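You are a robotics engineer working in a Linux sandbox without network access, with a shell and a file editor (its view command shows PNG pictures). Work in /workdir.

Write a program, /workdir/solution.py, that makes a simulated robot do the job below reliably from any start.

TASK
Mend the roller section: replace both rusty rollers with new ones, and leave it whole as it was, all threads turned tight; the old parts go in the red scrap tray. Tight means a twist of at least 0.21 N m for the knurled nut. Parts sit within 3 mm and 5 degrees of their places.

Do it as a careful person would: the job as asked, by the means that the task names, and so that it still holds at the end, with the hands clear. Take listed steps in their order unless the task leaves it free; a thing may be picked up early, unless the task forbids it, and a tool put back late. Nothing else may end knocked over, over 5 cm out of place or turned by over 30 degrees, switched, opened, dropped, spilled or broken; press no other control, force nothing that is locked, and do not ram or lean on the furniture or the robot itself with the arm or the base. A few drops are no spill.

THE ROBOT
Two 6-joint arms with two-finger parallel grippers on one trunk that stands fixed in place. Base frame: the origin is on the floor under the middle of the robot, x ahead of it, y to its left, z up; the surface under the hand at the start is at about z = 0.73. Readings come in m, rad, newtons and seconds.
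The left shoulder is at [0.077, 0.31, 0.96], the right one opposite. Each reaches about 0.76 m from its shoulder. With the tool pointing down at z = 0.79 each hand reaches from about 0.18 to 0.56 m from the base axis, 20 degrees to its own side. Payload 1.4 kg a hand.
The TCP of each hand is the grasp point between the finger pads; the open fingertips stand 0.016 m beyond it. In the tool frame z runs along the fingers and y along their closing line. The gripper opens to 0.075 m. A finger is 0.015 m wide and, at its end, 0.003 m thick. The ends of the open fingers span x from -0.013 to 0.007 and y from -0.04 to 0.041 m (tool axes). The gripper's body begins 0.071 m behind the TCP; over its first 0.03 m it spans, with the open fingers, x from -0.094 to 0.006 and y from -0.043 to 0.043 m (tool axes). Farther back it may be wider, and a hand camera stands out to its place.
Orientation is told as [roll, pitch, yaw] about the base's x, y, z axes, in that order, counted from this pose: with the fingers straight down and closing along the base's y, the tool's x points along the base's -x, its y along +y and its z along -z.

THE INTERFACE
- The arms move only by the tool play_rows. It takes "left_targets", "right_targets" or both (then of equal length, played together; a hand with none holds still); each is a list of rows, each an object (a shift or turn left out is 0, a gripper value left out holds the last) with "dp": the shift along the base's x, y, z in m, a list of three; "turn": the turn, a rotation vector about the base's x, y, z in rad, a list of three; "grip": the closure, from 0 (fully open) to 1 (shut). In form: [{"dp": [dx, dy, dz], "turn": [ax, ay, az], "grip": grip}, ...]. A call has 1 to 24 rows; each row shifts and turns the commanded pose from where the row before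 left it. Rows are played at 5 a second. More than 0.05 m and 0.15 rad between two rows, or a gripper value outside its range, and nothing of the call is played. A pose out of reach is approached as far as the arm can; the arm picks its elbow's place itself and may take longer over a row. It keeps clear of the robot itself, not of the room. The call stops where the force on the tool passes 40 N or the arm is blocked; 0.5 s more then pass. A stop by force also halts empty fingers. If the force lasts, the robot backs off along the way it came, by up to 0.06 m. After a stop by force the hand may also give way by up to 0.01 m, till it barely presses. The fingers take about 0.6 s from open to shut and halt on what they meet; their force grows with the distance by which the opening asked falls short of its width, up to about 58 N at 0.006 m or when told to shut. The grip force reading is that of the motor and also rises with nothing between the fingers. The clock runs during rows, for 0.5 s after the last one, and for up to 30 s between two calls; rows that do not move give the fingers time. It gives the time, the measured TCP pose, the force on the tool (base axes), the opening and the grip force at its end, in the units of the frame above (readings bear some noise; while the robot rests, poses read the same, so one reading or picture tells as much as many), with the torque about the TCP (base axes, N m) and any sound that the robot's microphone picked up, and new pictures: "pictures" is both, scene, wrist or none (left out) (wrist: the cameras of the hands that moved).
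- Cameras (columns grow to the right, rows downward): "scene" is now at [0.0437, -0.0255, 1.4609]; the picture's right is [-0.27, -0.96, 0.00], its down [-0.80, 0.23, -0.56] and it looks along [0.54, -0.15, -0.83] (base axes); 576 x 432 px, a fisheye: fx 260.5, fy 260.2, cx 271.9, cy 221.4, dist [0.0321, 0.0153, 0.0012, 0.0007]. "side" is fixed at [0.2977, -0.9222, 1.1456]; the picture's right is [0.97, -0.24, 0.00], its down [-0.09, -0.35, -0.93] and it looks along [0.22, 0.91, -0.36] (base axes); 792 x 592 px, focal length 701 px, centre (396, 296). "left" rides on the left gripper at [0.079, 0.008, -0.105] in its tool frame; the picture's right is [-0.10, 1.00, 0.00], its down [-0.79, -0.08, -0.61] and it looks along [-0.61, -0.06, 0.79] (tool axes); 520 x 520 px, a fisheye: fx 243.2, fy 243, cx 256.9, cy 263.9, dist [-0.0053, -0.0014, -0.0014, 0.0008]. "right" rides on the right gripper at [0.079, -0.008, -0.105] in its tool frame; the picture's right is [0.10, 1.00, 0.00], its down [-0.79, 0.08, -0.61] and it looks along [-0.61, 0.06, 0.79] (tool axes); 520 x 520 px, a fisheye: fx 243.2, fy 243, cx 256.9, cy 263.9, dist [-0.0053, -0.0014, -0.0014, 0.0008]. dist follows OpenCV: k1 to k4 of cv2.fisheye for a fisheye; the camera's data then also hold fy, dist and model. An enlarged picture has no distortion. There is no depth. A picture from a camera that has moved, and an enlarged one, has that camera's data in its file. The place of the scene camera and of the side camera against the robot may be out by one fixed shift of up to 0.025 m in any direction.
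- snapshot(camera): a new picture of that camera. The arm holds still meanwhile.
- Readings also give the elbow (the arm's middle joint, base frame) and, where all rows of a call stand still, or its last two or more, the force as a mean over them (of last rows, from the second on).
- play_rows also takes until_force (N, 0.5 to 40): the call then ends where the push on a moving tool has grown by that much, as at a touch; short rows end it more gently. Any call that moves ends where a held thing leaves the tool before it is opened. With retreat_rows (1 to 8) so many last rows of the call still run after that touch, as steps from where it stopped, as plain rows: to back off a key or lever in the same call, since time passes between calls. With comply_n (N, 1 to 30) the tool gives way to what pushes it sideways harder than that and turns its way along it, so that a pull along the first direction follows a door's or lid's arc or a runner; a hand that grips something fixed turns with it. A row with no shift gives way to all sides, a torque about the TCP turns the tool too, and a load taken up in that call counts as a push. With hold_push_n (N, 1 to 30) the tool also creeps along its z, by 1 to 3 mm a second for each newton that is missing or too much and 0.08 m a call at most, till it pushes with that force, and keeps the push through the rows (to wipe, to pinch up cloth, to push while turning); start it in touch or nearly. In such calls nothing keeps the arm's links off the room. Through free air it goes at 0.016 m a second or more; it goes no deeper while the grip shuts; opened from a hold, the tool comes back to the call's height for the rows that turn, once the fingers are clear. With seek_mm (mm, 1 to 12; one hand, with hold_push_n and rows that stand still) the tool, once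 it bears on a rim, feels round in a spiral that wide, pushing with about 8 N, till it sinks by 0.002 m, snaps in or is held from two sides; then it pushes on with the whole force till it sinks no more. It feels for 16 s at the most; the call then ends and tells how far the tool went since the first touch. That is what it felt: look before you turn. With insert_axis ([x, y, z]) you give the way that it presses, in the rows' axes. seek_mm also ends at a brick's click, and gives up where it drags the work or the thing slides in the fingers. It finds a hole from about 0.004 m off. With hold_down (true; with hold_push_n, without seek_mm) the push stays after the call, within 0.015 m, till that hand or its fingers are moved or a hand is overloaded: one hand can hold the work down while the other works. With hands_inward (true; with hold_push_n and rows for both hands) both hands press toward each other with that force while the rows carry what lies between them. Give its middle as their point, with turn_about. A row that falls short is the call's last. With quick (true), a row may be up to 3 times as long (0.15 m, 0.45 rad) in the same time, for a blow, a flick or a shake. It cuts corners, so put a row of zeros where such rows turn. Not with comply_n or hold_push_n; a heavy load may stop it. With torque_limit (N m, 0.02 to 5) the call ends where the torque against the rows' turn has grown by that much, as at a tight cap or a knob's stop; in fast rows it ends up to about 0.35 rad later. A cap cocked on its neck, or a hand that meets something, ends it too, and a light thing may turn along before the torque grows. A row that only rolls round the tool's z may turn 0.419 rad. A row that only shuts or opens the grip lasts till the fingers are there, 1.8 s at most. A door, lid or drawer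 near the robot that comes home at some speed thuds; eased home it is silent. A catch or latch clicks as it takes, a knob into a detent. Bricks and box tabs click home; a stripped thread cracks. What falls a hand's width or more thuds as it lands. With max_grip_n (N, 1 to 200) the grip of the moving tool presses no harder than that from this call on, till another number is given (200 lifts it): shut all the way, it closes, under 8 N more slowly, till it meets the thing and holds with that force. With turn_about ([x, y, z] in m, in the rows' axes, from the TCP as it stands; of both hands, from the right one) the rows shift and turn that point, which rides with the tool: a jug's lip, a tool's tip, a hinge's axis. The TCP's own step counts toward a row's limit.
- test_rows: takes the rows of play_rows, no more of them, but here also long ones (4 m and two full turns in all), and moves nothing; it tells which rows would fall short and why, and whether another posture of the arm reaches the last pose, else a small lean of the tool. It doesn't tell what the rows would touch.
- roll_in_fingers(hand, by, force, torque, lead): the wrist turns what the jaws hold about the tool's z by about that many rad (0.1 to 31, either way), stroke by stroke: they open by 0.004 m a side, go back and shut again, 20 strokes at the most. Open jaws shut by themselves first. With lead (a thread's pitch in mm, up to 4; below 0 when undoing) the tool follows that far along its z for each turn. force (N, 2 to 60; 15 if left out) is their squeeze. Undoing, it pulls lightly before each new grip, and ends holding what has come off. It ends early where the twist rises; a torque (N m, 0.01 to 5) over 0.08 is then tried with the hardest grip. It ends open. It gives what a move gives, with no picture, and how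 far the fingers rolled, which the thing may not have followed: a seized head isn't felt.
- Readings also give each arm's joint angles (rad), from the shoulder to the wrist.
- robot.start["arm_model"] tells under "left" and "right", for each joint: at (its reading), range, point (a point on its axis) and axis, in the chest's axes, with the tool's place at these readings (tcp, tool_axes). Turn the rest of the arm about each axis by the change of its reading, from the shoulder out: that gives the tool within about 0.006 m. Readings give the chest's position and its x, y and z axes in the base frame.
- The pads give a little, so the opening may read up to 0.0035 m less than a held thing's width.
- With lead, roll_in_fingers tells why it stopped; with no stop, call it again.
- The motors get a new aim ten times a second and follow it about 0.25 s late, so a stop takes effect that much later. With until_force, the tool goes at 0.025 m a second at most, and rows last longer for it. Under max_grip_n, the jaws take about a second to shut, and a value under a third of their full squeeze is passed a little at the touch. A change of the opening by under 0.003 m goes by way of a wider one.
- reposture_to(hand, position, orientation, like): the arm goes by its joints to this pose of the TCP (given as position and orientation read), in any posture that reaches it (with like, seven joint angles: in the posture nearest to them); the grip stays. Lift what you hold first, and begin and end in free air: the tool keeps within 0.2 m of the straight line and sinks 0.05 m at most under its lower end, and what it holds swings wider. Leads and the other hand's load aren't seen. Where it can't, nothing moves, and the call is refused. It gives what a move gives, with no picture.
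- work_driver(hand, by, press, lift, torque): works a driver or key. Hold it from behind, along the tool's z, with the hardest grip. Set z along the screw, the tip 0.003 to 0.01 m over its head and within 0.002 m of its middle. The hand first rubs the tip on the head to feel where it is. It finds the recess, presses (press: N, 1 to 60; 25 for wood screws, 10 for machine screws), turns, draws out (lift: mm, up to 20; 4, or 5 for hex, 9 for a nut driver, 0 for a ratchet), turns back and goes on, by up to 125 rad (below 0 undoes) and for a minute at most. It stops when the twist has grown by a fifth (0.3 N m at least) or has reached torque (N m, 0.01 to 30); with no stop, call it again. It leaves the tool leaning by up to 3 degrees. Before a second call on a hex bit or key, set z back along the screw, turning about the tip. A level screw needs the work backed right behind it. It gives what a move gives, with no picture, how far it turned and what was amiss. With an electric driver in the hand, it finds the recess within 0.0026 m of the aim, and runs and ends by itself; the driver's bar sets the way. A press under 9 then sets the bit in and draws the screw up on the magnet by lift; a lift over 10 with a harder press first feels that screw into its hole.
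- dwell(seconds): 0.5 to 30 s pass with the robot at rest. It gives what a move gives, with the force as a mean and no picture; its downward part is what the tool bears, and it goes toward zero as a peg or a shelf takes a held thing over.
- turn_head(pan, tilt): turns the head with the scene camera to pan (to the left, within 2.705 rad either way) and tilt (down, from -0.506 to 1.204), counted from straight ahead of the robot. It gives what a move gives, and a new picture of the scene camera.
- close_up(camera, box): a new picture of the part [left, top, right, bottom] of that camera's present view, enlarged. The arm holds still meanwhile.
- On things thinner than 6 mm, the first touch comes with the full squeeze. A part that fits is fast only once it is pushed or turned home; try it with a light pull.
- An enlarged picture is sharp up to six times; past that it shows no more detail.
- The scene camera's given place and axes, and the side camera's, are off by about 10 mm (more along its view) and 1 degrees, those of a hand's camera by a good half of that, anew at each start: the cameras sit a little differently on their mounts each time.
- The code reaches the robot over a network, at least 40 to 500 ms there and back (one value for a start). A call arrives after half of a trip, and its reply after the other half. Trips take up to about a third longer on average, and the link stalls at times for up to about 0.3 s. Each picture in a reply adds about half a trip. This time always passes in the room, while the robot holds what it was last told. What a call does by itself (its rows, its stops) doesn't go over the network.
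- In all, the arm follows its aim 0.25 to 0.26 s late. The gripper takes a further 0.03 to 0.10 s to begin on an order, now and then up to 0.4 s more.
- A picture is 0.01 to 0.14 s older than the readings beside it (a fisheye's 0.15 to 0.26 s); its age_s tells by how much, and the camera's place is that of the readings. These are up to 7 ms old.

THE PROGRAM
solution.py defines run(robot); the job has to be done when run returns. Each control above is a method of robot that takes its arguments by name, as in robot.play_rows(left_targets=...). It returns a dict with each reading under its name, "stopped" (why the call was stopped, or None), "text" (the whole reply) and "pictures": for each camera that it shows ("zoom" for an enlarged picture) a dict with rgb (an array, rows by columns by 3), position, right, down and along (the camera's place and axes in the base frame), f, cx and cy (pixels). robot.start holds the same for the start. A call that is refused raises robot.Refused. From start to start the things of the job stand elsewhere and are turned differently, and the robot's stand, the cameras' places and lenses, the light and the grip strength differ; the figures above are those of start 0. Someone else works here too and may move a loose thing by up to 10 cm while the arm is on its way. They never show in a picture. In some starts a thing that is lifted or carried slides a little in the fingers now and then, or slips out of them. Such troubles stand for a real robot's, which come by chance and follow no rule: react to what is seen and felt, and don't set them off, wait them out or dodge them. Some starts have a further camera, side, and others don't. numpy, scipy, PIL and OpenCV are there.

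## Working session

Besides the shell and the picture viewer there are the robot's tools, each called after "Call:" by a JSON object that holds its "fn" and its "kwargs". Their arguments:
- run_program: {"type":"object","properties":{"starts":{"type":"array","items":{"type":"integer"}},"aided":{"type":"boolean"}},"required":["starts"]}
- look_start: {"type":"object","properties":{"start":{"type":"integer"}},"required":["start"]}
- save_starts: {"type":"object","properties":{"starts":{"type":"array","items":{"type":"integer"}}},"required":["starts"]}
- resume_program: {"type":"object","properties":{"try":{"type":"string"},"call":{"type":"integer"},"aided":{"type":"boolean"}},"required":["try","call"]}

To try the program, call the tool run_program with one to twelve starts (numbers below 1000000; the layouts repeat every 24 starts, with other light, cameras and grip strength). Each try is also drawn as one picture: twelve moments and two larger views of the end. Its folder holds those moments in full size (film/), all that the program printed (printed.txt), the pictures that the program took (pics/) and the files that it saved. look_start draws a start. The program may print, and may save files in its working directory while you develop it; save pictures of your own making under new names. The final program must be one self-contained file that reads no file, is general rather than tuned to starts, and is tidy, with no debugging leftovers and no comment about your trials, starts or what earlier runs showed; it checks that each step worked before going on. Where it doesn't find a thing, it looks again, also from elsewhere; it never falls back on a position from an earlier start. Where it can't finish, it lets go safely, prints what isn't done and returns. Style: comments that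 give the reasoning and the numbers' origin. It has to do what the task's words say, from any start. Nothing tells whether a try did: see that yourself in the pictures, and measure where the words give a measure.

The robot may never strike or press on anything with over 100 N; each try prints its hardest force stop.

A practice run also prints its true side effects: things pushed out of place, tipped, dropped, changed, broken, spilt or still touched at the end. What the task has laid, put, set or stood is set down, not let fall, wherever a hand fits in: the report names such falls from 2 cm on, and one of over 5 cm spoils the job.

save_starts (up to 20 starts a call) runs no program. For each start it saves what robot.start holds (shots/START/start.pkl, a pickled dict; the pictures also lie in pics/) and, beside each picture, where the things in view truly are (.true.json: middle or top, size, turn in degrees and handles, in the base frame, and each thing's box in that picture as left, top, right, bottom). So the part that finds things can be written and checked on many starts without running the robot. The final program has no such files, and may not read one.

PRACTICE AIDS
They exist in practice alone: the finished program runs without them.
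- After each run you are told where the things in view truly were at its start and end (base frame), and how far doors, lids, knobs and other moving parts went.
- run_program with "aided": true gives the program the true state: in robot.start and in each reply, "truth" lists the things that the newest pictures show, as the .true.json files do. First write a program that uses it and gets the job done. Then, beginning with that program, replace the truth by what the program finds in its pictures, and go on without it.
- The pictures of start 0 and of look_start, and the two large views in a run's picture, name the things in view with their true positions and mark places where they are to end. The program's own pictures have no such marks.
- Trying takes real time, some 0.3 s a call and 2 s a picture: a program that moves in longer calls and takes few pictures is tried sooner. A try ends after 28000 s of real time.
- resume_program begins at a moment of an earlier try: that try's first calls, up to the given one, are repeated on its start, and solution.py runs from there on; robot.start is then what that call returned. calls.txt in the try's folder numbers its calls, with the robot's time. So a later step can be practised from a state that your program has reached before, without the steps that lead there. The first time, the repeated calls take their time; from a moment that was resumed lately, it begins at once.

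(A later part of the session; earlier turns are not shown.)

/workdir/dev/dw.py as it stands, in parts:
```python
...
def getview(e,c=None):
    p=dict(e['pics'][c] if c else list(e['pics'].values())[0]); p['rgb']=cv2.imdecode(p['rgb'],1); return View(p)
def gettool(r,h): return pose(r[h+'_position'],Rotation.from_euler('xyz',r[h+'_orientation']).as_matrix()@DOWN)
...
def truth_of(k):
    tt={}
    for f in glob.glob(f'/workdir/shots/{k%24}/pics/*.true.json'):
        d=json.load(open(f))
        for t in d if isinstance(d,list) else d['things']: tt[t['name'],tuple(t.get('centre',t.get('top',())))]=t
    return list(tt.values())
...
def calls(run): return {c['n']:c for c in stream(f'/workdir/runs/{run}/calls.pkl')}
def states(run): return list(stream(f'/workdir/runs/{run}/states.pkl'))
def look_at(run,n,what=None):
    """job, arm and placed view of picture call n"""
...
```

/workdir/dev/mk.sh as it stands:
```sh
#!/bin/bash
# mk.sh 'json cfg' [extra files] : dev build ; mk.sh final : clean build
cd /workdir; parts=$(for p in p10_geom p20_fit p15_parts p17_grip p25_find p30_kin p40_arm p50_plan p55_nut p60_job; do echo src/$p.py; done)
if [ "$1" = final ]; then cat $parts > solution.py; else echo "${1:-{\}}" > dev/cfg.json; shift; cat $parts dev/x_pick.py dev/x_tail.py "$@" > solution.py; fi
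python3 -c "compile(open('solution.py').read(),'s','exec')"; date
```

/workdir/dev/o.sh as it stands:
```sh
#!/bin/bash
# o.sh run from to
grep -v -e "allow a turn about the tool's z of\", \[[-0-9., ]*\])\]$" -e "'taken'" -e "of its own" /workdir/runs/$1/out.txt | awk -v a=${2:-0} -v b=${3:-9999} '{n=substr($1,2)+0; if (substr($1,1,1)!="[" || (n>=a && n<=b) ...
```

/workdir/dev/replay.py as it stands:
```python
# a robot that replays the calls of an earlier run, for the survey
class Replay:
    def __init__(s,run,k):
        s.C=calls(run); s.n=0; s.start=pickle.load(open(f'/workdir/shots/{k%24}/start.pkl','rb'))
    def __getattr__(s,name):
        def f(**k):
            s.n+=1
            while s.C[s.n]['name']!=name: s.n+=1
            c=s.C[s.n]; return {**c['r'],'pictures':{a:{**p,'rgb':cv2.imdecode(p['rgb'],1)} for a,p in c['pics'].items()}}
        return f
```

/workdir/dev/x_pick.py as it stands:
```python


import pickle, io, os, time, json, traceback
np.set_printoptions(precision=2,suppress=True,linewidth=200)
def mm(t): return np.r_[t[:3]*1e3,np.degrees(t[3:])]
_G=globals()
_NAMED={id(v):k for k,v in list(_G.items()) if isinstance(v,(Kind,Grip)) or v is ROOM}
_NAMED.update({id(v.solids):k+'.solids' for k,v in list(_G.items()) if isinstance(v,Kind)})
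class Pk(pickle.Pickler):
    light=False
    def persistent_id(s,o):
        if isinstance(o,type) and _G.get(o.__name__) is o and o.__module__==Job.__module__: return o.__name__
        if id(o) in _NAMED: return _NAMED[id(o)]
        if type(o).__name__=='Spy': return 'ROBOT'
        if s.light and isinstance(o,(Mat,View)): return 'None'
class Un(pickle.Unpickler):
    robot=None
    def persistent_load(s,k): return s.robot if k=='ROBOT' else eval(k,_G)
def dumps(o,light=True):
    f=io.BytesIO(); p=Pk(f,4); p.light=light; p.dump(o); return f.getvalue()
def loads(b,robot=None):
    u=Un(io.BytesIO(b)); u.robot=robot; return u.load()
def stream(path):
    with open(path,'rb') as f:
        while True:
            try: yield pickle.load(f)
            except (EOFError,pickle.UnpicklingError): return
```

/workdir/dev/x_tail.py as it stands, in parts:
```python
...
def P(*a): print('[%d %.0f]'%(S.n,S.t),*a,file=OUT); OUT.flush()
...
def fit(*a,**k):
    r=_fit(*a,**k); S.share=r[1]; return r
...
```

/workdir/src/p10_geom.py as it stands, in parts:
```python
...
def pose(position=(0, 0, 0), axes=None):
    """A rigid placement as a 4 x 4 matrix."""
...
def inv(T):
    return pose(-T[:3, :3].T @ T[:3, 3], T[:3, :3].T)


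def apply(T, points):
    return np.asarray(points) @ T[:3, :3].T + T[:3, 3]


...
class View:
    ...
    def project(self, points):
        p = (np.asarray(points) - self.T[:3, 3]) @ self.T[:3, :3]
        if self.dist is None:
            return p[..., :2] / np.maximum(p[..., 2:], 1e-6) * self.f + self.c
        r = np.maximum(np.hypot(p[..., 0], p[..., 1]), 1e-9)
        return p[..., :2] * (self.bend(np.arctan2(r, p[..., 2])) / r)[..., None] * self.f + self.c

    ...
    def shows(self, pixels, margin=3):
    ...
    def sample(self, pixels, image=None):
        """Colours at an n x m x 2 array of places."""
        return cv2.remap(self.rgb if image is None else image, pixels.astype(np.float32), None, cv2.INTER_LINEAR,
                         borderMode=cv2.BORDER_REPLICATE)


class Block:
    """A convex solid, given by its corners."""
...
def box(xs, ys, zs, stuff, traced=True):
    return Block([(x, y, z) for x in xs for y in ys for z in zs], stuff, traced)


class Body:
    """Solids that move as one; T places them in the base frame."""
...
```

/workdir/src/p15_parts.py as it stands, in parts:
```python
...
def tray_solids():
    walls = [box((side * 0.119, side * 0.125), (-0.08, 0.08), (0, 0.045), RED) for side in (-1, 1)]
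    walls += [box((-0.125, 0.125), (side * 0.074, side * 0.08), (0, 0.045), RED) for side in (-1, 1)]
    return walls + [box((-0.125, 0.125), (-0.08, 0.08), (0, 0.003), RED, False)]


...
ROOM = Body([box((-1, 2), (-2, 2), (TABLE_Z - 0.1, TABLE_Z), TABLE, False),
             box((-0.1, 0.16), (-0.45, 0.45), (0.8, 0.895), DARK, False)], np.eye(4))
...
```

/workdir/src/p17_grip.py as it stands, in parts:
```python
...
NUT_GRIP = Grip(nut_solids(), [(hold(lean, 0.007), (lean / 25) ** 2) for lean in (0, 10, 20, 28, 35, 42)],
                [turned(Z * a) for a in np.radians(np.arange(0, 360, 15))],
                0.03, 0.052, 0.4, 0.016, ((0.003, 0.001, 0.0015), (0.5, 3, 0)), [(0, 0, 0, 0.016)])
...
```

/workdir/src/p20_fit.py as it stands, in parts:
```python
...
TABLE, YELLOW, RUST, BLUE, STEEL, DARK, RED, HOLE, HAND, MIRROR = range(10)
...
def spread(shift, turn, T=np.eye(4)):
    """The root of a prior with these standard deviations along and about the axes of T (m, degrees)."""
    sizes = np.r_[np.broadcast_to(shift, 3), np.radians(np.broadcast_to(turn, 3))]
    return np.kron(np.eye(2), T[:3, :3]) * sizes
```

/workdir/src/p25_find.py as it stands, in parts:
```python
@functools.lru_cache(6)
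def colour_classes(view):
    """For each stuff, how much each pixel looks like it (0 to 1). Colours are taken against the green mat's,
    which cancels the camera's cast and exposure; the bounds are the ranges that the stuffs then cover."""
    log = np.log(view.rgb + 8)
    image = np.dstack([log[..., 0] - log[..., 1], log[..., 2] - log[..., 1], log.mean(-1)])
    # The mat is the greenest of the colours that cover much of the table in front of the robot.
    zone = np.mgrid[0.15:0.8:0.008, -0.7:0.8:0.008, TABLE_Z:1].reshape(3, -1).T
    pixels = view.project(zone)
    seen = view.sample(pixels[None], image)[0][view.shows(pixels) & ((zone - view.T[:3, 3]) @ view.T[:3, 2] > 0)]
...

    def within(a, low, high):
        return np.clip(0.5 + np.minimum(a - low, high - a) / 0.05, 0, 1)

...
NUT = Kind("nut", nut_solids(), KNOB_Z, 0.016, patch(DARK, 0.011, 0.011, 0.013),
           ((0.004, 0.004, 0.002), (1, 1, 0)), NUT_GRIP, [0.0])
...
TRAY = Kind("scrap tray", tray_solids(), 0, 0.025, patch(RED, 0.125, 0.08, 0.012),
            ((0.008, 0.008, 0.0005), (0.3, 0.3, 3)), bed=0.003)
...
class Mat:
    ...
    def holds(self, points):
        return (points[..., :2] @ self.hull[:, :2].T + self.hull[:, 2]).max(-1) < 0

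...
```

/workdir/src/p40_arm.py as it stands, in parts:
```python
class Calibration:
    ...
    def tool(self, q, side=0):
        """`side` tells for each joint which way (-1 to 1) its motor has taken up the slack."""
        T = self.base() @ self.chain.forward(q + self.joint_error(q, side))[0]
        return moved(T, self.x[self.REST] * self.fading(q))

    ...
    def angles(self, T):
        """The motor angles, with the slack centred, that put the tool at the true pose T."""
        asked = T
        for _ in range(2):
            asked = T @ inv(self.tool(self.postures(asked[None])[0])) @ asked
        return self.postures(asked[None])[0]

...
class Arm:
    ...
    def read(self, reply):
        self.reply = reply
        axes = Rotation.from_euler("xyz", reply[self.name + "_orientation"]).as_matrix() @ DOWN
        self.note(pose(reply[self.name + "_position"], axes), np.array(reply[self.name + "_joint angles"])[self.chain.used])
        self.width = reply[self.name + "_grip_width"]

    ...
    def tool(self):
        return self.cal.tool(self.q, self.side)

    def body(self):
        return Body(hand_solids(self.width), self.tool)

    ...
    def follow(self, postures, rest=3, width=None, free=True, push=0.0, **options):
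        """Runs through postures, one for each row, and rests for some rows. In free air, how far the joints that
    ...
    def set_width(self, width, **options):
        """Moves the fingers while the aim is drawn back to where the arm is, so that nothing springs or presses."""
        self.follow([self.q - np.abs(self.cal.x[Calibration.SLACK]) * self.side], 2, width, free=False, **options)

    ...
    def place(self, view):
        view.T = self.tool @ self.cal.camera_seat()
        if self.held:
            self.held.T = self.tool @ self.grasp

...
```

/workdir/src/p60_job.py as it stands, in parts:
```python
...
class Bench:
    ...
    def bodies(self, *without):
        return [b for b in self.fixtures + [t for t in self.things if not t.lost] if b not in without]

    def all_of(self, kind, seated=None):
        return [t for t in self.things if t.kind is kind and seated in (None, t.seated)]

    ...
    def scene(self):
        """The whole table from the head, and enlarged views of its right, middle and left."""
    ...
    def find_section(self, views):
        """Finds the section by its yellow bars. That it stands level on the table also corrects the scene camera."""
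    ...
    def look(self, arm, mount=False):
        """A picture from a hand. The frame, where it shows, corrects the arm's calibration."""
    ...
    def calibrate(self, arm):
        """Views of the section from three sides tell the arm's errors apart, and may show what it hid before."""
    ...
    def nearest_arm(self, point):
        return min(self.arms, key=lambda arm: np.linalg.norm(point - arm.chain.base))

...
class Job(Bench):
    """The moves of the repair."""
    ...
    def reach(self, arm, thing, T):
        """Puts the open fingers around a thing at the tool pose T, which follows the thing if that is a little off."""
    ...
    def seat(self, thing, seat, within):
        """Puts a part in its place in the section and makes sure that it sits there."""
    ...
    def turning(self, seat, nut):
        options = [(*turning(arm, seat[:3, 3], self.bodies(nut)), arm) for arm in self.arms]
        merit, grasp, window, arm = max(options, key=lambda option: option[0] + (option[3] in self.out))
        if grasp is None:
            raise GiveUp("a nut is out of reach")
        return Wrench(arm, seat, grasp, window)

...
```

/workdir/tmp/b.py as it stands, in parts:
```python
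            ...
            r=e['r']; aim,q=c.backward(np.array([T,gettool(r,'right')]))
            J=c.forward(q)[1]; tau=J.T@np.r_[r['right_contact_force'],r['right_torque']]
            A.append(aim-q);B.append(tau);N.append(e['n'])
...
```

View /workdir/tmp/a.png

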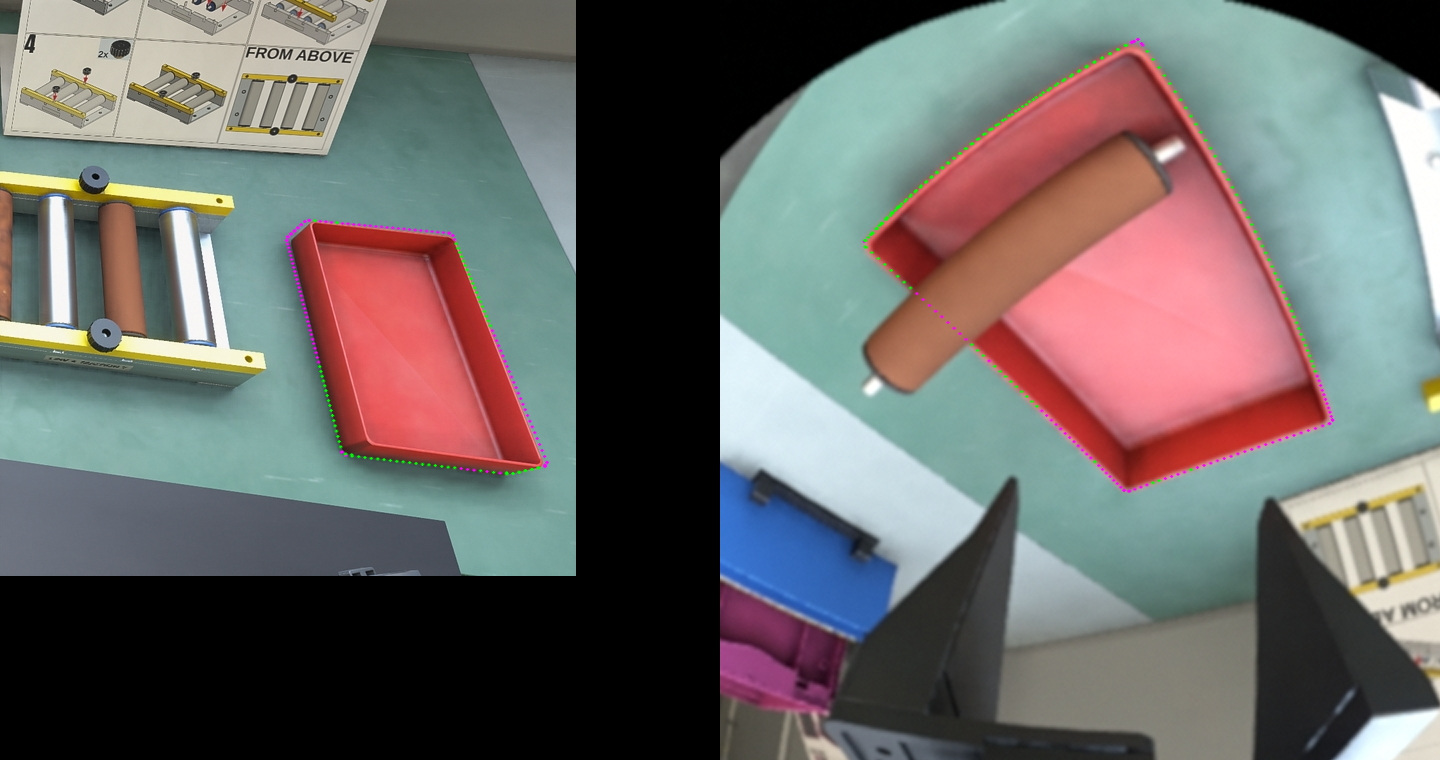

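```bash
cd /workdir; python3 - <<'E'
exec(open('/workdir/dev/dw.py').read()); exec(open('/workdir/dev/replay.py').read())
print([ (t['name'],t.get('size')) for t in truth_of(0) if 'tray' in t['name'] or 'cradle' in t['name']])
V=[]
for k in (1,0,4,10):
    j=Job(Replay('010_start%d'%k,k)); j.out=[]
    views=j.scene(); j.find_section(views)
    T=j.frame.T@pose((-0.03,-0.335,0)); v=max(views[1:],key=lambda v:v.shows(v.project(apply(T,[(x,y,0) for x in (-.12,.12) for y in (-.08,.08)]))).sum())
    V.append((v,T,j.bodies(ROOM)))
for n in (129,):
    job,arm,v=look_at('010_start1',n); V.append((v,job.frame.T@pose((-0.03,-0.335,0)),[arm.body()]+job.bodies(ROOM,*job.all_of(TRAY))))
def tray(a,b,h,t):
    return [Block([(sx*(a-t*(z==0)),sy*(b-t*(z==0)),z) for sx in (-1,1) for sy in (-1,1) for z in (0,h)],RED)]
res=[]
for a in (0.121,0.123,0.125):
  for b in (0.076,0.078,0.08):
    for h in (0.042,0.045):
      for t in (0,0.002):
        sh=[]
        for v,T,o in V:
            root = np.hstack([spread(*TRAY.doubt, T), spread((0.003, 0.003, 0.0005), 0)[:, :3]])
            sh.append(fit(v,[Body(tray(a,b,h,t),T)],o,T[:3,3],root,np.zeros(6))[1])
        res.append((np.mean(sh),a,b,h,t,np.round(sh,2)))
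for r in sorted(res,key=lambda r:-r[0])[:8]: print(r)
E
```

```text
[('red scrap tray', [0.148, 0.238]), ('scrap tray', [0.16, 0.25, 0.045]), ('roller cradle', [0.15, 0.14, 0.02])]
(np.float64(0.9057626183809203), 0.123, 0.078, 0.045, 0, array([0.96, 0.94, 0.93, 0.97, 0.72]))
(np.float64(0.8835878144282135), 0.123, 0.08, 0.045, 0.002, array([0.87, 0.94, 0.94, 0.93, 0.74]))
(np.float64(0.8415867021037149), 0.123, 0.078, 0.042, 0, array([0.86, 0.97, 0.99, 0.83, 0.57]))
(np.float64(0.8075147566666396), 0.125, 0.078, 0.042, 0, array([0.86, 0.79, 0.79, 0.95, 0.65]))
(np.float64(0.7970141658534702), 0.123, 0.08, 0.042, 0, array([0.86, 0.8 , 0.87, 0.75, 0.72]))
(np.float64(0.7929845867586287), 0.125, 0.08, 0.042, 0, array([0.78, 0.89, 0.77, 0.87, 0.64]))
(np.float64(0.7868282226541589), 0.121, 0.078, 0.045, 0, array([0.85, 0.79, 0.82, 0.81, 0.66]))
(np.float64(0.7766587344161829), 0.121, 0.08, 0.045, 0.002, array([0.78, 0.86, 0.83, 0.79, 0.62]))
```

```bash
cd /workdir; python3 - <<'E'
p='/workdir/src/p15_parts.py'; s=open(p).read()
s=s.replace('''    walls = [box((side * 0.119, side * 0.125), (-0.08, 0.08), (0, 0.045), RED) for side in (-1, 1)]
    walls += [box((-0.125, 0.125), (side * 0.074, side * 0.08), (0, 0.045), RED) for side in (-1, 1)]
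    return walls + [box((-0.125, 0.125), (-0.08, 0.08), (0, 0.003), RED, False)]''','''    walls = [box((side * 0.119, side * 0.123), (-0.078, 0.078), (0, 0.045), RED) for side in (-1, 1)]
    walls += [box((-0.123, 0.123), (side * 0.074, side * 0.078), (0, 0.045), RED) for side in (-1, 1)]
    return walls + [box((-0.123, 0.123), (-0.078, 0.078), (0, 0.003), RED, False)]''')
open(p,'w').write(s)
E
cat > dev/e6.py <<'E'


def extra(job):
    arm=job.nearest_arm(job.frame.T[:3,3]); job.calibrate(arm)
    far=job.frame.T[0,3]>0.47
    nut=job.all_of(NUT)[1 if far else 0]; seat=nut.home
    w=job.turning(seat,nut); arm=w.arm; n=arm.name
    job.reach(arm,nut,w.tool(w.middle,0))
    def rec(tag):
        r=arm.reply; snd=[(k,v) for k,v in r.items() if 'sound' in k or 'heard' in k]
        y=[t['yaw'] for t in r.get('truth',[]) if t['name']=='knurled nut' and np.linalg.norm(np.array(t['centre'][:2])-seat[:2,3])<0.04]
        P(tag,'ang %.3f'%(w.angle-w.middle),'T',r[n+'_torque'],'F',r[n+'_contact_force'],'w',r[n+'_grip_width'],r[n+'_gripper_force'],'lag',(arm.aim-arm.q)*1e3,y,snd)
    arm.set_width(0.0); rec('grip')
    def step(a,tag):
        qs=[arm.cal.angles(w.tool(w.middle+a,0))]
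        try: arm.follow(qs,2,free=False)
        except Setback as e: P('stop',e)
        rec('%s %.2f'%(tag,a))
    for a in np.r_[np.arange(0.02,0.13,0.02),0.2,0.3,0.4]: step(a,'undo')
    for a in np.r_[0.3,0.2,0.1,np.arange(0.06,-0.2,-0.02),np.arange(-0.2,-0.8,-0.04)]: step(a,'tight')
    arm.set_width(0.052); job.look(arm); rec('open')
E
dev/mk.sh '{"until":1}' dev/e6.py
```

```text
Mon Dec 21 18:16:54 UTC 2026
```

Call:
{"fn": "run_program", "kwargs": {"starts": [1,0,10], "aided": true}}

```text
start 1: the program ran to its end; ended at 106 s after 62 calls; force stops 0; side effects: none; picture: runs/011_start1/film.png
truly, at the start (base frame, m): steel roller middle [0.324, 0.208, 0.758], turned -98.0 degrees; steel roller middle [0.395, -0.155, 0.774], turned -90.0 degrees; steel roller middle [0.518, 0.042, 0.75], turned 126.0 degrees; steel roller middle [0.395, -0.295, 0.774], turned -90.0 degrees; guide bar middle [0.302, -0.19, 0.789], turned -90.0 degrees; guide bar middle [0.488, -0.19, 0.789], turned -90.0 degrees; knurled nut middle [0.302, -0.19, 0.808], turned -90.0 degrees; knurled nut middle [0.488, -0.19, 0.808], turned -90.0 degrees; rusty roller middle [0.395, -0.085, 0.774], turned -90.0 degrees; rusty roller middle [0.395, -0.225, 0.774], turned -90.0 degrees; red scrap tray top [0.365, -0.525, 0.733], turned -90.0 degrees; roller cradle middle [0.319, 0.172, 0.74], turned -98.0 degrees; scrap tray middle [0.365, -0.525, 0.752], turned -90.0 degrees; leaflet middle [0.707, -0.303, 0.863], turned -87.0 degrees
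truly, at the end (base frame, m): steel roller middle [0.324, 0.208, 0.758], turned -98.0 degrees; steel roller middle [0.395, -0.155, 0.774], turned -90.0 degrees; steel roller middle [0.518, 0.042, 0.75], turned 126.0 degrees; steel roller middle [0.395, -0.295, 0.774], turned -90.0 degrees; guide bar middle [0.302, -0.19, 0.789], turned -90.0 degrees; guide bar middle [0.488, -0.19, 0.789], turned -90.0 degrees; knurled nut middle [0.302, -0.19, 0.808], turned -128.0 degrees; knurled nut middle [0.488, -0.19, 0.808], turned -90.0 degrees; rusty roller middle [0.395, -0.085, 0.774], turned -90.0 degrees; rusty roller middle [0.395, -0.225, 0.774], turned -90.0 degrees; red scrap tray top [0.365, -0.525, 0.733], turned -90.0 degrees; spare reflector middle [0.345, 0.635, 0.739], turned 10.0 degrees; brown mailer right inner wall middle [0.31, 0.761, 0.731], turned to 0.0 degrees (shut 90.0, open 0.0); brown mailer right front ear middle [0.213, 0.835, 0.731], turned to -0.0 degrees (shut 90.0, open 0.0); scrap tray middle [0.365, -0.525, 0.752], turned -90.0 degrees; brown mailer right wall top middle [0.31, 0.795, 0.731], turned to 0.0 degrees (shut 90.0, open 0.0)
truly, parts that move: brown mailer right outer wall turns from 90 (shut) to 0 (open) degrees: 0 at the start, 0 to 0 on the way, 0 at the end; brown mailer right front ear turns from 90 (shut) to 0 (open) degrees: -0 at the start, -0 to -0 on the way, -0 at the end; brown mailer front wall turns from 90 (shut) to 0 (open) degrees: 0 at the start, 0 to 0 on the way, 0 at the end; brown mailer right inner wall turns from 90 (shut) to 0 (open) degrees: 0 at the start, 0 to 0 on the way, 0 at the end; brown mailer right wall top turns from 90 (shut) to 0 (open) degrees: 0 at the start, 0 to 0 on the way, 0 at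 the end

start 0: the program ran to its end; ended at 102 s after 62 calls; force stops 0; side effects: none; picture: runs/011_start0/film.png
truly, at the start (base frame, m): steel roller middle [0.521, 0.363, 0.75], turned -90.0 degrees; steel roller middle [0.495, -0.055, 0.774], turned -90.0 degrees; steel roller middle [0.502, 0.174, 0.758], turned -125.0 degrees; steel roller middle [0.495, -0.195, 0.774], turned -90.0 degrees; guide bar middle [0.402, -0.09, 0.789], turned -90.0 degrees; guide bar middle [0.588, -0.09, 0.789], turned -90.0 degrees; knurled nut middle [0.402, -0.09, 0.808], turned -90.0 degrees; knurled nut middle [0.588, -0.09, 0.808], turned -90.0 degrees; rusty roller middle [0.495, 0.015, 0.774], turned -90.0 degrees; rusty roller middle [0.495, -0.125, 0.774], turned -90.0 degrees; red scrap tray top [0.465, -0.425, 0.733], turned -90.0 degrees; scrap tray middle [0.465, -0.425, 0.752], turned -90.0 degrees; spare reflector middle [0.445, 0.735, 0.739], turned 10.0 degrees; roller cradle middle [0.523, 0.204, 0.74], turned -125.0 degrees; leaflet middle [0.747, -0.168, 0.863], turned -82.0 degrees
truly, at the end (base frame, m): steel roller middle [0.521, 0.363, 0.75], turned -90.0 degrees; steel roller middle [0.495, -0.055, 0.774], turned -90.0 degrees; steel roller middle [0.502, 0.174, 0.758], turned -125.0 degrees; steel roller middle [0.495, -0.195, 0.774], turned -90.0 degrees; guide bar middle [0.402, -0.09, 0.789], turned -90.0 degrees; guide bar middle [0.588, -0.09, 0.789], turned -90.0 degrees; knurled nut middle [0.402, -0.09, 0.808], turned -90.0 degrees; knurled nut middle [0.588, -0.09, 0.808], turned -133.0 degrees; rusty roller middle [0.495, 0.015, 0.774], turned -90.0 degrees; rusty roller middle [0.495, -0.125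, 0.774], turned -90.0 degrees; red scrap tray top [0.465, -0.425, 0.733], turned -90.0 degrees; leaflet middle [0.747, -0.168, 0.863], turned -82.0 degrees; roller cradle middle [0.523, 0.204, 0.74], turned -125.0 degrees; scrap tray middle [0.465, -0.425, 0.752], turned -90.0 degrees; spare reflector middle [0.445, 0.735, 0.739], turned 10.0 degrees; brown mailer right front ear middle [0.313, 0.935, 0.731], turned to -0.0 degrees (shut 90.0, open 0.0)
truly, parts that move: brown mailer right front ear turns from 90 (shut) to 0 (open) degrees: -0 at the start, -0 to -0 on the way, -0 at the end; brown mailer right inner wall turns from 90 (shut) to 0 (open) degrees: 0 at the start, 0 to 0 on the way, 0 at the end

start 10: the program ran to its end; ended at 114 s after 61 calls; force stops 0; side effects: none; picture: runs/011_start10/film.png
truly, at the start (base frame, m): steel roller middle [0.455, 0.591, 0.75], turned -139.0 degrees; steel roller middle [0.424, 0.417, 0.774], turned -45.0 degrees; steel roller middle [0.266, 0.354, 0.75], turned -127.0 degrees; steel roller middle [0.523, 0.318, 0.774], turned -45.0 degrees; guide bar middle [0.383, 0.327, 0.789], turned -45.0 degrees; guide bar middle [0.515, 0.458, 0.789], turned -45.0 degrees; knurled nut middle [0.383, 0.327, 0.808], turned -45.0 degrees; knurled nut middle [0.515, 0.458, 0.808], turned -45.0 degrees; rusty roller middle [0.375, 0.467, 0.774], turned -45.0 degrees; rusty roller middle [0.474, 0.368, 0.774], turned -45.0 degrees; red scrap tray top [0.665, 0.134, 0.733], turned -45.0 degrees; roller cradle middle [0.202, 0.598, 0.74], turned -45.0 degrees; leaflet middle [0.685, 0.598, 0.863], turned -39.0 degrees
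truly, at the end (base frame, m): steel roller middle [0.455, 0.591, 0.75], turned -139.0 degrees; steel roller middle [0.424, 0.417, 0.774], turned -45.0 degrees; steel roller middle [0.266, 0.354, 0.75], turned -127.0 degrees; steel roller middle [0.523, 0.318, 0.774], turned -45.0 degrees; guide bar middle [0.383, 0.327, 0.789], turned -45.0 degrees; guide bar middle [0.515, 0.458, 0.789], turned -45.0 degrees; knurled nut middle [0.383, 0.327, 0.808], turned -77.0 degrees; knurled nut middle [0.515, 0.458, 0.808], turned -45.0 degrees; rusty roller middle [0.375, 0.467, 0.774], turned -45.0 degrees; rusty roller middle [0.474, 0.368, 0.774], turned -45.0 degrees; red scrap tray top [0.665, 0.134, 0.733], turned -45.0 degrees; roller cradle middle [0.202, 0.598, 0.74], turned -45.0 degrees; scrap tray middle [0.665, 0.134, 0.752], turned -45.0 degrees; leaflet middle [0.685, 0.598, 0.863], turned -39.0 degrees
```

```bash
cd /workdir; dev/o.sh 011_start1 | grep -e undo -e tight -e grip -e open -e '!' | sed -e 's/F \[[^]]*\]//' -e 's/lag \[.* \([-0-9.]*\) *\] \[/lag6 \1 [/' | cut -c1-100;  dev/o.sh 011_start0 | grep -e undo -e tight -e grip -e open -e '!' | sed -e 's/lag \[[^]]*\]//' | cut -c1-110;  dev/o.sh 011_start10 | grep -e undo -e tight -e grip -e open -e '!' | sed -e 's/F \[[^]]*\]//' -e 's/lag \[.* \([-0-9.]*\) *\] \[/lag6 \1 [/' | cut -c1-100 | tail -24
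```

```text
[19 53] grip ang 0.001 T [0.13, 0.16, 0.0]  w 0.0268 58.0 lag6 2.18 [-90.0] []
[20 54] undo 0.02 ang 0.007 T [0.21, 0.3, -0.11]  w 0.0268 57.4 lag6 -15.09 [-90.0] []
[21 55] undo 0.04 ang 0.025 T [0.13, 0.28, -0.09]  w 0.0268 58.0 lag6 -16.32 [-89.0] []
[22 56] undo 0.06 ang 0.043 T [-0.03, 0.16, -0.11]  w 0.0268 57.7 lag6 -17.59 [-88.0] []
[23 58] undo 0.08 ang 0.065 T [0.09, 0.21, -0.11]  w 0.0268 58.4 lag6 -15.04 [-86.0] []
[24 59] undo 0.10 ang 0.086 T [0.05, 0.2, -0.06]  w 0.0268 58.3 lag6 -13.28 [-85.0] []
[25 60] undo 0.12 ang 0.109 T [0.2, 0.31, -0.08]  w 0.0268 58.4 lag6 -11.14 [-84.0] []
[26 61] undo 0.20 ang 0.191 T [0.03, -0.01, -0.06]  w 0.0268 57.9 lag6  [-79.0] []
[27 63] undo 0.30 ang 0.301 T [-0.13, -0.19, -0.04]  w 0.0268 58.2 lag6 -0.46 [-73.0] []
[28 64] undo 0.40 ang 0.394 T [0.12, 0.53, -0.12]  w 0.0268 57.9 lag6 -6.92 [-67.0] []
[29 66] tight 0.30 ang 0.304 T [0.1, 0.42, 0.02]  w 0.0268 58.0 lag6 10.66 [-72.0] []
[30 67] tight 0.20 ang 0.201 T [0.21, 0.43, -0.04]  w 0.0268 57.6 lag6 8.01 [-78.0] []
[31 69] tight 0.10 ang 0.100 T [0.19, 0.22, 0.04]  w 0.0268 58.4 lag6 7.88 [-84.0] []
[32 70] tight 0.06 ang 0.073 T [0.2, 0.21, 0.08]  w 0.0268 57.9 lag6 18.92 [-85.0] []
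[33 71] tight 0.04 ang 0.052 T [0.13, 0.17, 0.09]  w 0.0268 57.9 lag6 18.41 [-86.0] []
[34 72] tight 0.02 ang 0.033 T [0.31, 0.3, 0.08]  w 0.0268 57.9 lag6 18.67 [-87.0] []
[35 74] tight -0.00 ang 0.017 T [0.24, 0.25, 0.1]  w 0.0268 58.2 lag6 23.36 [-88.0] []
[36 75] tight -0.02 ang -0.003 T [0.15, 0.07, 0.07]  w 0.0268 58.5 lag6 22.76 [-90.0] []
[37 76] tight -0.04 ang -0.024 T [0.04, 0.04, 0.12]  w 0.0268 58.0 lag6 21.54 [-91.0] []
[38 77] tight -0.06 ang -0.041 T [0.12, 0.0, 0.14]  w 0.0268 58.3 lag6 24.05 [-92.0] []
[39 79] tight -0.08 ang -0.059 T [0.06, 0.03, 0.11]  w 0.0268 57.8 lag6 24.94 [-93.0] []
[40 80] tight -0.10 ang -0.078 T [0.11, 0.0, 0.12]  w 0.0268 58.2 lag6 25.71 [-94.0] []
[41 81] tight -0.12 ang -0.096 T [0.03, 0.01, 0.12]  w 0.0268 57.3 lag6 26.96 [-95.0] []
[42 82] tight -0.14 ang -0.115 T [0.11, 0.05, 0.12]  w 0.0268 57.8 lag6 27.94 [-96.0] []
[43 84] tight -0.16 ang -0.134 T [0.21, 0.05, 0.17]  w 0.0268 58.1 lag6  [-97.0] []
[44 85] tight -0.18 ang -0.153 T [0.02, 0.07, 0.18]  w 0.0268 58.0 lag6  [-98.0] []
[45 86] tight -0.20 ang -0.172 T [0.35, 0.11, 0.17]  w 0.0268 57.9 lag6 28.76 [-99.0] []
[46 87] tight -0.24 ang -0.206 T [0.03, 0.11, 0.22]  w 0.0268 57.9 lag6 34.24 [-101.0] []
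[47 89] tight -0.28 ang -0.244 T [0.0, 0.04, 0.24]  w 0.0268 58.0 lag6 36.13 [-103.0] []
[48 90] tight -0.32 ang -0.281 T [0.07, 0.11, 0.27]  w 0.0268 58.3 lag6 38.29 [-105.0] []
[49 91] tight -0.36 ang -0.319 T [-0.03, 0.15, 0.35]  w 0.0268 57.9 lag6 41.97 [-107.0] []
[50 92] tight -0.40 ang -0.352 T [0.14, 0.08, 0.35]  w 0.0268 57.7 lag6 47.46 [-109.0] []
[51 94] tight -0.44 ang -0.389 T [0.03, 0.07, 0.43]  w 0.0268 58.2 lag6  [-111.0] []
[52 95] tight -0.48 ang -0.422 T [0.08, 0.03, 0.43]  w 0.0268 58.4 lag6 55.37 [-113.0] []
[53 96] tight -0.52 ang -0.464 T [0.02, 0.14, 0.45]  w 0.0268 58.2 lag6 54.13 [-115.0] []
[54 97] tight -0.56 ang -0.494 T [0.12, -0.05, 0.47]  w 0.0268 57.7 lag6 62.78 [-116.0] []
[55 99] tight -0.60 ang -0.534 T [0.14, 0.29, 0.52]  w 0.0268 58.6 lag6 62.49 [-119.0] []
[56 100] tight -0.64 ang -0.569 T [0.09, -0.02, 0.58]  w 0.0268 58.0 lag6 66.35 [-120.0] []
[57 101] tight -0.68 ang -0.605 T [0.14, -0.02, 0.61]  w 0.0268 57.9 lag6 70.67 [-122.0] []
[58 102] tight -0.72 ang -0.642 T [0.0, 0.08, 0.64]  w 0.0268 58.4 lag6 73.55 [-124.0] []
[59 104] tight -0.76 ang -0.677 T [0.04, 0.17, 0.68]  w 0.0268 58.1 lag6 77.86 [-126.0] []
[60 105] tight -0.80 ang -0.719 T [-0.27, 0.3, 0.71]  w 0.0269 57.9 lag6 75.84 [-128.0] []
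[62 106] open ang -0.740 T [-0.03, 0.04, -0.04]  w 0.052 0.1 lag6 -18.54 [-128.0] []
[19 50] grip ang 0.003 T [0.05, -0.02, 0.01] F [-2.4, -0.4, -0.7] w 0.0268 58.0  [-90.0] []
[20 52] undo 0.02 ang 0.012 T [-0.22, 0.08, -0.14] F [2.7, 1.9, 1.6] w 0.0268 57.7  [-90.0] []
[21 53] undo 0.04 ang 0.032 T [-0.16, 0.02, -0.16] F [2.2, 1.6, 2.1] w 0.0268 57.8  [-88.0] []
[22 54] undo 0.06 ang 0.052 T [-0.1, 0.01, -0.06] F [-3.4, -0.5, 2.7] w 0.0268 57.4  [-87.0] []
[23 55] undo 0.08 ang 0.074 T [-0.09, -0.08, -0.12] F [-2.5, -0.9, 0.3] w 0.0268 57.5  [-86.0] []
[24 56] undo 0.10 ang 0.096 T [-0.12, 0.02, -0.08] F [-5.2, -2.0, 1.3] w 0.0268 57.9  [-85.0] []
[25 58] undo 0.12 ang 0.116 T [-0.09, -0.01, -0.08] F [-5.1, -0.6, 0.6] w 0.0268 57.5  [-84.0] []
[26 59] undo 0.20 ang 0.197 T [-0.04, -0.18, -0.1] F [-6.3, -1.1, 0.6] w 0.0268 58.0  [-79.0] []
[27 60] undo 0.30 ang 0.313 T [0.01, -0.19, 0.02] F [-4.6, -0.8, 0.4] w 0.0268 57.9  [-72.0] []
[28 62] undo 0.40 ang 0.406 T [-0.11, -0.09, -0.03] F [-5.2, -0.7, 1.0] w 0.0268 58.4  [-67.0] []
[29 63] tight 0.30 ang 0.305 T [-0.03, 0.0, 0.04] F [5.1, 0.7, 0.3] w 0.0268 57.7  [-73.0] []
[30 64] tight 0.20 ang 0.194 T [-0.24, 0.17, 0.05] F [3.0, 2.0, 0.8] w 0.0268 57.7  [-79.0] []
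[31 66] tight 0.10 ang 0.102 T [0.11, -0.12, 0.01] F [3.7, 1.2, 1.2] w 0.0268 57.8  [-85.0] []
[32 67] tight 0.06 ang 0.071 T [-0.23, 0.21, 0.03] F [5.6, 1.6, 1.4] w 0.0268 57.9  [-86.0] []
[33 68] tight 0.04 ang 0.051 T [-0.32, 0.21, 0.09] F [0.5, 0.6, 3.5] w 0.0268 57.8  [-87.0] []
[34 70] tight 0.02 ang 0.035 T [-0.32, 0.25, 0.11] F [2.5, 1.1, 2.9] w 0.0268 57.6  [-88.0] []
[35 71] tight -0.00 ang 0.018 T [-0.31, 0.12, 0.13] F [1.9, 0.9, 0.9] w 0.0268 57.5  [-89.0] []
[36 72] tight -0.02 ang -0.002 T [-0.3, 0.16, 0.11] F [2.3, 1.3, 1.5] w 0.0268 57.8  [-91.0] []
[37 73] tight -0.04 ang -0.016 T [-0.36, 0.05, 0.11] F [1.6, 2.6, 1.7] w 0.0268 57.7  [-91.0] []
[38 74] tight -0.06 ang -0.040 T [-0.28, 0.14, 0.12] F [0.7, 1.3, 0.5] w 0.0268 58.0  [-93.0] []
[39 76] tight -0.08 ang -0.054 T [-0.45, 0.05, 0.22] F [1.2, 1.5, 1.4] w 0.0268 57.6  [-93.0] []
[40 77] tight -0.10 ang -0.075 T [-0.37, 0.24, 0.15] F [3.8, 1.9, 0.3] w 0.0268 57.7  [-95.0] []
[41 78] tight -0.12 ang -0.092 T [-0.52, 0.18, 0.2] F [-1.7, 1.4, 1.3] w 0.0268 58.0  [-96.0] []
[42 79] tight -0.14 ang -0.110 T [-0.36, 0.24, 0.18] F [-0.4, -0.1, 1.3] w 0.0268 58.1  [-97.0] []
[43 80] tight -0.16 ang -0.133 T [-0.07, -0.39, 0.26] F [-7.5, -2.2, 0.1] w 0.0268 57.6  [-98.0] []
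[44 82] tight -0.18 ang -0.151 T [-0.28, 0.15, 0.21] F [2.9, 0.5, 1.2] w 0.0268 57.7  [-99.0] []
[45 83] tight -0.20 ang -0.172 T [-0.02, -0.38, 0.29] F [-5.9, -2.7, 0.2] w 0.0268 57.9  [-100.0] []
[46 84] tight -0.24 ang -0.205 T [-0.37, 0.29, 0.3] F [2.6, 0.8, -0.1] w 0.0268 57.4  [-102.0] []
[47 85] tight -0.28 ang -0.250 T [0.12, -0.33, 0.35] F [-6.4, -4.5, 0.0] w 0.0268 57.0  [-105.0] []
[48 86] tight -0.32 ang -0.285 T [-0.1, -0.07, 0.3] F [-4.5, -1.7, 1.3] w 0.0268 58.2  [-107.0] []
[49 88] tight -0.36 ang -0.318 T [-0.09, -0.1, 0.42] F [-5.7, -2.3, 0.3] w 0.0268 57.5  [-109.0] []
[50 89] tight -0.40 ang -0.362 T [-0.09, -0.1, 0.35] F [-5.8, -2.1, 1.0] w 0.0268 57.4  [-111.0] []
[51 90] tight -0.44 ang -0.400 T [-0.03, -0.35, 0.45] F [-5.9, -3.0, 0.3] w 0.0268 56.9  [-113.0] []
[52 91] tight -0.48 ang -0.439 T [0.01, 0.12, 0.44] F [-3.5, -3.3, 1.3] w 0.0268 57.7  [-116.0] []
[53 92] tight -0.52 ang -0.474 T [0.08, 0.03, 0.55] F [-4.1, -4.4, 1.1] w 0.0268 57.6  [-118.0] []
[54 94] tight -0.56 ang -0.511 T [0.02, 0.06, 0.54] F [-5.6, -3.4, 0.7] w 0.0268 57.8  [-120.0] []
[55 95] tight -0.60 ang -0.550 T [0.23, -0.12, 0.66] F [-5.9, -5.0, -0.7] w 0.0268 57.4  [-122.0] []
[56 96] tight -0.64 ang -0.594 T [0.32, -0.14, 0.62] F [-6.0, -4.5, -0.3] w 0.0268 57.7  [-124.0] []
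[57 97] tight -0.68 ang -0.622 T [-0.07, 0.54, 0.51] F [-3.3, -3.0, 0.7] w 0.0268 57.4  [-126.0] []
[58 98] tight -0.72 ang -0.668 T [-0.18, 0.49, 0.47] F [-3.3, -3.2, 0.1] w 0.0268 57.8  [-129.0] []
[59 100] tight -0.76 ang -0.706 T [0.13, -0.01, 0.65] F [-6.3, -5.2, 0.7] w 0.0268 57.8  [-131.0] []
[60 101] tight -0.80 ang -0.747 T [0.09, 0.02, 0.65] F [-5.6, -4.4, 0.3] w 0.0268 57.6  [-133.0] []
[62 102] open ang -0.763 T [0.02, -0.02, 0.02] F [-1.6, -0.3, 0.4] w 0.0519 0.1  [-133.0] []
[37 83] tight -0.06 ang -0.046 T [0.08, 0.04, 0.1]  w 0.0289 51.8 lag6 -18.75 [-47.0] []
[38 84] tight -0.08 ang -0.064 T [0.07, 0.07, 0.1]  w 0.0289 51.6 lag6 -20.58 [-48.0] []
[39 86] tight -0.10 ang -0.081 T [0.06, 0.08, 0.17]  w 0.0289 52.3 lag6 -23.45 [-49.0] []
[40 87] tight -0.12 ang -0.100 T [0.08, 0.12, 0.1]  w 0.0289 52.2 lag6 -24.29 [-50.0] []
[41 89] tight -0.14 ang -0.121 T [0.08, 0.07, 0.15]  w 0.0289 51.7 lag6 -22.82 [-52.0] []
[42 90] tight -0.16 ang -0.139 T [0.15, 0.12, 0.21]  w 0.0289 51.9 lag6 -24.77 [-53.0] []
[43 91] tight -0.18 ang -0.156 T [0.08, 0.08, 0.15]  w 0.0289 52.4 lag6 -27.43 [-54.0] []
[44 93] tight -0.20 ang -0.175 T [0.15, 0.07, 0.19]  w 0.0289 52.7 lag6 -28.47 [-55.0] []
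[45 94] tight -0.24 ang -0.210 T [0.13, -0.14, 0.24]  w 0.0289 51.9 lag6  [-56.0] []
[46 95] tight -0.28 ang -0.245 T [0.09, -0.05, 0.31]  w 0.0289 51.9 lag6 -38.37 [-58.0] []
[47 97] tight -0.32 ang -0.287 T [-0.06, 0.12, 0.24]  w 0.0289 52.2 lag6 -35.87 [-61.0] []
[48 98] tight -0.36 ang -0.316 T [-0.02, -0.09, 0.31]  w 0.0289 52.1 lag6 -45.99 [-62.0] []
[49 99] tight -0.40 ang -0.355 T [0.08, -0.14, 0.37]  w 0.0289 52.2 lag6 -47.17 [-65.0] []
[50 101] tight -0.44 ang -0.394 T [0.0, 0.23, 0.37]  w 0.0289 52.3 lag6 -47.57 [-67.0] []
[51 102] tight -0.48 ang -0.427 T [0.03, -0.09, 0.4]  w 0.0289 52.1 lag6 -54.16 [-68.0] []
[52 103] tight -0.52 ang -0.465 T [0.13, -0.09, 0.42]  w 0.0289 52.3 lag6  [-71.0] []
[53 105] tight -0.56 ang -0.496 T [0.13, -0.18, 0.46]  w 0.0289 51.4 lag6 -65.04 [-72.0] []
[54 106] tight -0.60 ang -0.538 T [-0.22, 0.17, 0.52]  w 0.0289 52.2 lag6 -62.97 [-74.0] []
[55 107] tight -0.64 ang -0.575 T [0.15, 0.11, 0.49]  w 0.0289 51.8 lag6 -64.84 [-76.0] []
[56 109] tight -0.68 ang -0.617 T [0.13, 0.16, 0.49]  w 0.0285 51.6 lag6 -63.94 [-77.0] []
[57 110] tight -0.72 ang -0.661 T [0.14, 0.14, 0.47]  w 0.0285 52.1 lag6 -59.78 [-77.0] []
[58 111] tight -0.76 ang -0.706 T [0.29, -0.22, 0.39]  w 0.0286 52.3 lag6 -55.39 [-77.0] []
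[59 113] tight -0.80 ang -0.777 T [0.01, 0.03, 0.2]  w 0.0282 52.0 lag6 -26.05 [-77.0] []
[61 114] open ang -0.782 T [-0.01, -0.01, 0.0]  w 0.0524 0.0 lag6 2.89 [-77.0] []
```

```bash
cd /workdir; python3 - <<'E'
exec(open('/workdir/dev/dw.py').read())
src=open('/workdir/src/p25_find.py').read()
exec(src[src.index('def colour_classes'):src.index('    def within')].replace('def colour_classes','def rbl')+'    return np.dstack([red,blue,light])\n')
for k in (1,0,4,10):
    run='010_start%d'%k; C=calls(run)
    for st in states(run):
        if st['what']=='look' and st['n']<100 and st['n']>20:
            job=loads(st['job']); arm=[a for a in job.arms if a.name==st['arm']][0]; v=getview(C[st['n']+1]); arm.place(v)
            t=min(job.all_of(NUT),key=lambda t:np.linalg.norm(t.T[:3,3]-arm.tool[:3,3]))
            if np.linalg.norm(t.T[:3,3]-arm.tool[:3,3])>0.1 or (k==4 and st['n']>50) or (k==10 and st['n']>55): continue
            pts=apply(t.T,[(0.009*np.cos(a),0.009*np.sin(a),0.007) for a in np.arange(0,6.2,0.3)])
            print(k,st['n']+1,'held' if arm.held else 'seated' if t.seated else 'table',np.median(v.sample(v.project(pts)[None],rbl(v))[0],0))
# torque about the nut's axis, leaning hand
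C=calls('011_start0'); 
for n in range(29,61,2):
    r=C[n]['r']; T=gettool(r,'right'); g=NUT_GRIP.holds[4]; d=T[:3,3]-(T@inv(g))[:3,3]
    print(n,r['right_torque'][2],round(r['right_torque'][2]+np.cross(d,r['right_contact_force'])[2],2),end=' | ')
print(C[40]['r']['text'][:900])
E
```

```text
1 26 seated [ 0.15  0.17 -0.47]
1 50 held [ 0.24  0.1  -1.28]
1 52 held [ 0.22  0.13 -1.32]
1 57 table [ 0.24  0.11 -0.74]
1 60 seated [ 0.16  0.18 -0.53]
1 87 held [ 0.23  0.12 -1.47]
1 89 held [ 0.23  0.12 -1.33]
1 94 table [ 0.26  0.1  -0.6 ]
0 22 seated [ 0.28  0.01 -0.25]
0 24 seated [ 0.19  0.15 -0.39]
0 26 seated [ 0.13  0.2  -0.64]
0 50 held [ 0.23  0.1  -1.45]
0 53 held [ 0.14  0.19 -1.21]
0 58 table [ 0.14  0.18 -0.65]
0 60 seated [ 0.1   0.27 -0.11]
4 23 seated [ 0.3   0.   -0.28]
4 25 seated [ 0.19  0.15 -0.46]
4 27 seated [ 0.12  0.21 -0.55]
10 25 seated [ 0.19  0.15 -0.67]
10 51 held [ 0.22  0.1  -1.46]
10 54 held [ 0.29  0.06 -1.14]
29 0.04 0.06 | 31 0.01 0.02 | 33 0.09 0.09 | 35 0.13 0.13 | 37 0.11 0.1 | 39 0.22 0.21 | 41 0.2 0.19 | 43 0.26 0.26 | 45 0.29 0.3 | 47 0.35 0.38 | 49 0.42 0.43 | 51 0.45 0.47 | 53 0.55 0.59 | 55 0.66 0.7 | 57 0.51 0.54 | 59 0.65 0.7 | time: 76.7
left_position: [0.1433, 0.6227, 0.9981]
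left_orientation: [0.004, -0.265, 1.326]
left_contact_force: [-0.2, -2.2, -1.2]
left_torque: [-0.03, 0.04, -0.03]
left_grip_width: 0.0747
left_gripper_force: 0.0
left_joint angles: [-1.316, 0.157, 0.0, 1.573, 1.148, 1.578, 0.009]
left_elbow: [0.0759, 0.358, 1.2226]
right_position: [0.5834, -0.0948, 0.8159]
right_orientation: [0.004, -0.572, 0.296]
right_contact_force: [3.8, 1.9, 0.3]
right_torque: [-0.37, 0.24, 0.15]
right_grip_width: 0.0268
right_gripper_force: 57.7
right_joint angles: [0.38, 0.918, 0.0, 1.21, 0.443, 1.614, 0.072]
right_elbow: [0.272, -0.2149, 1.1208]
right joints allow a turn about the tool's z of: [1.92, -2.094]
chest position: [-0.0001, -0.0001, 0.96]
chest axes: [[1.0, 0.0, 0.0], [0.0, 1.0, 0.0], [0.0, 0.0, 1.0]]
head pan, tilt: [0.101, 1.0]
```

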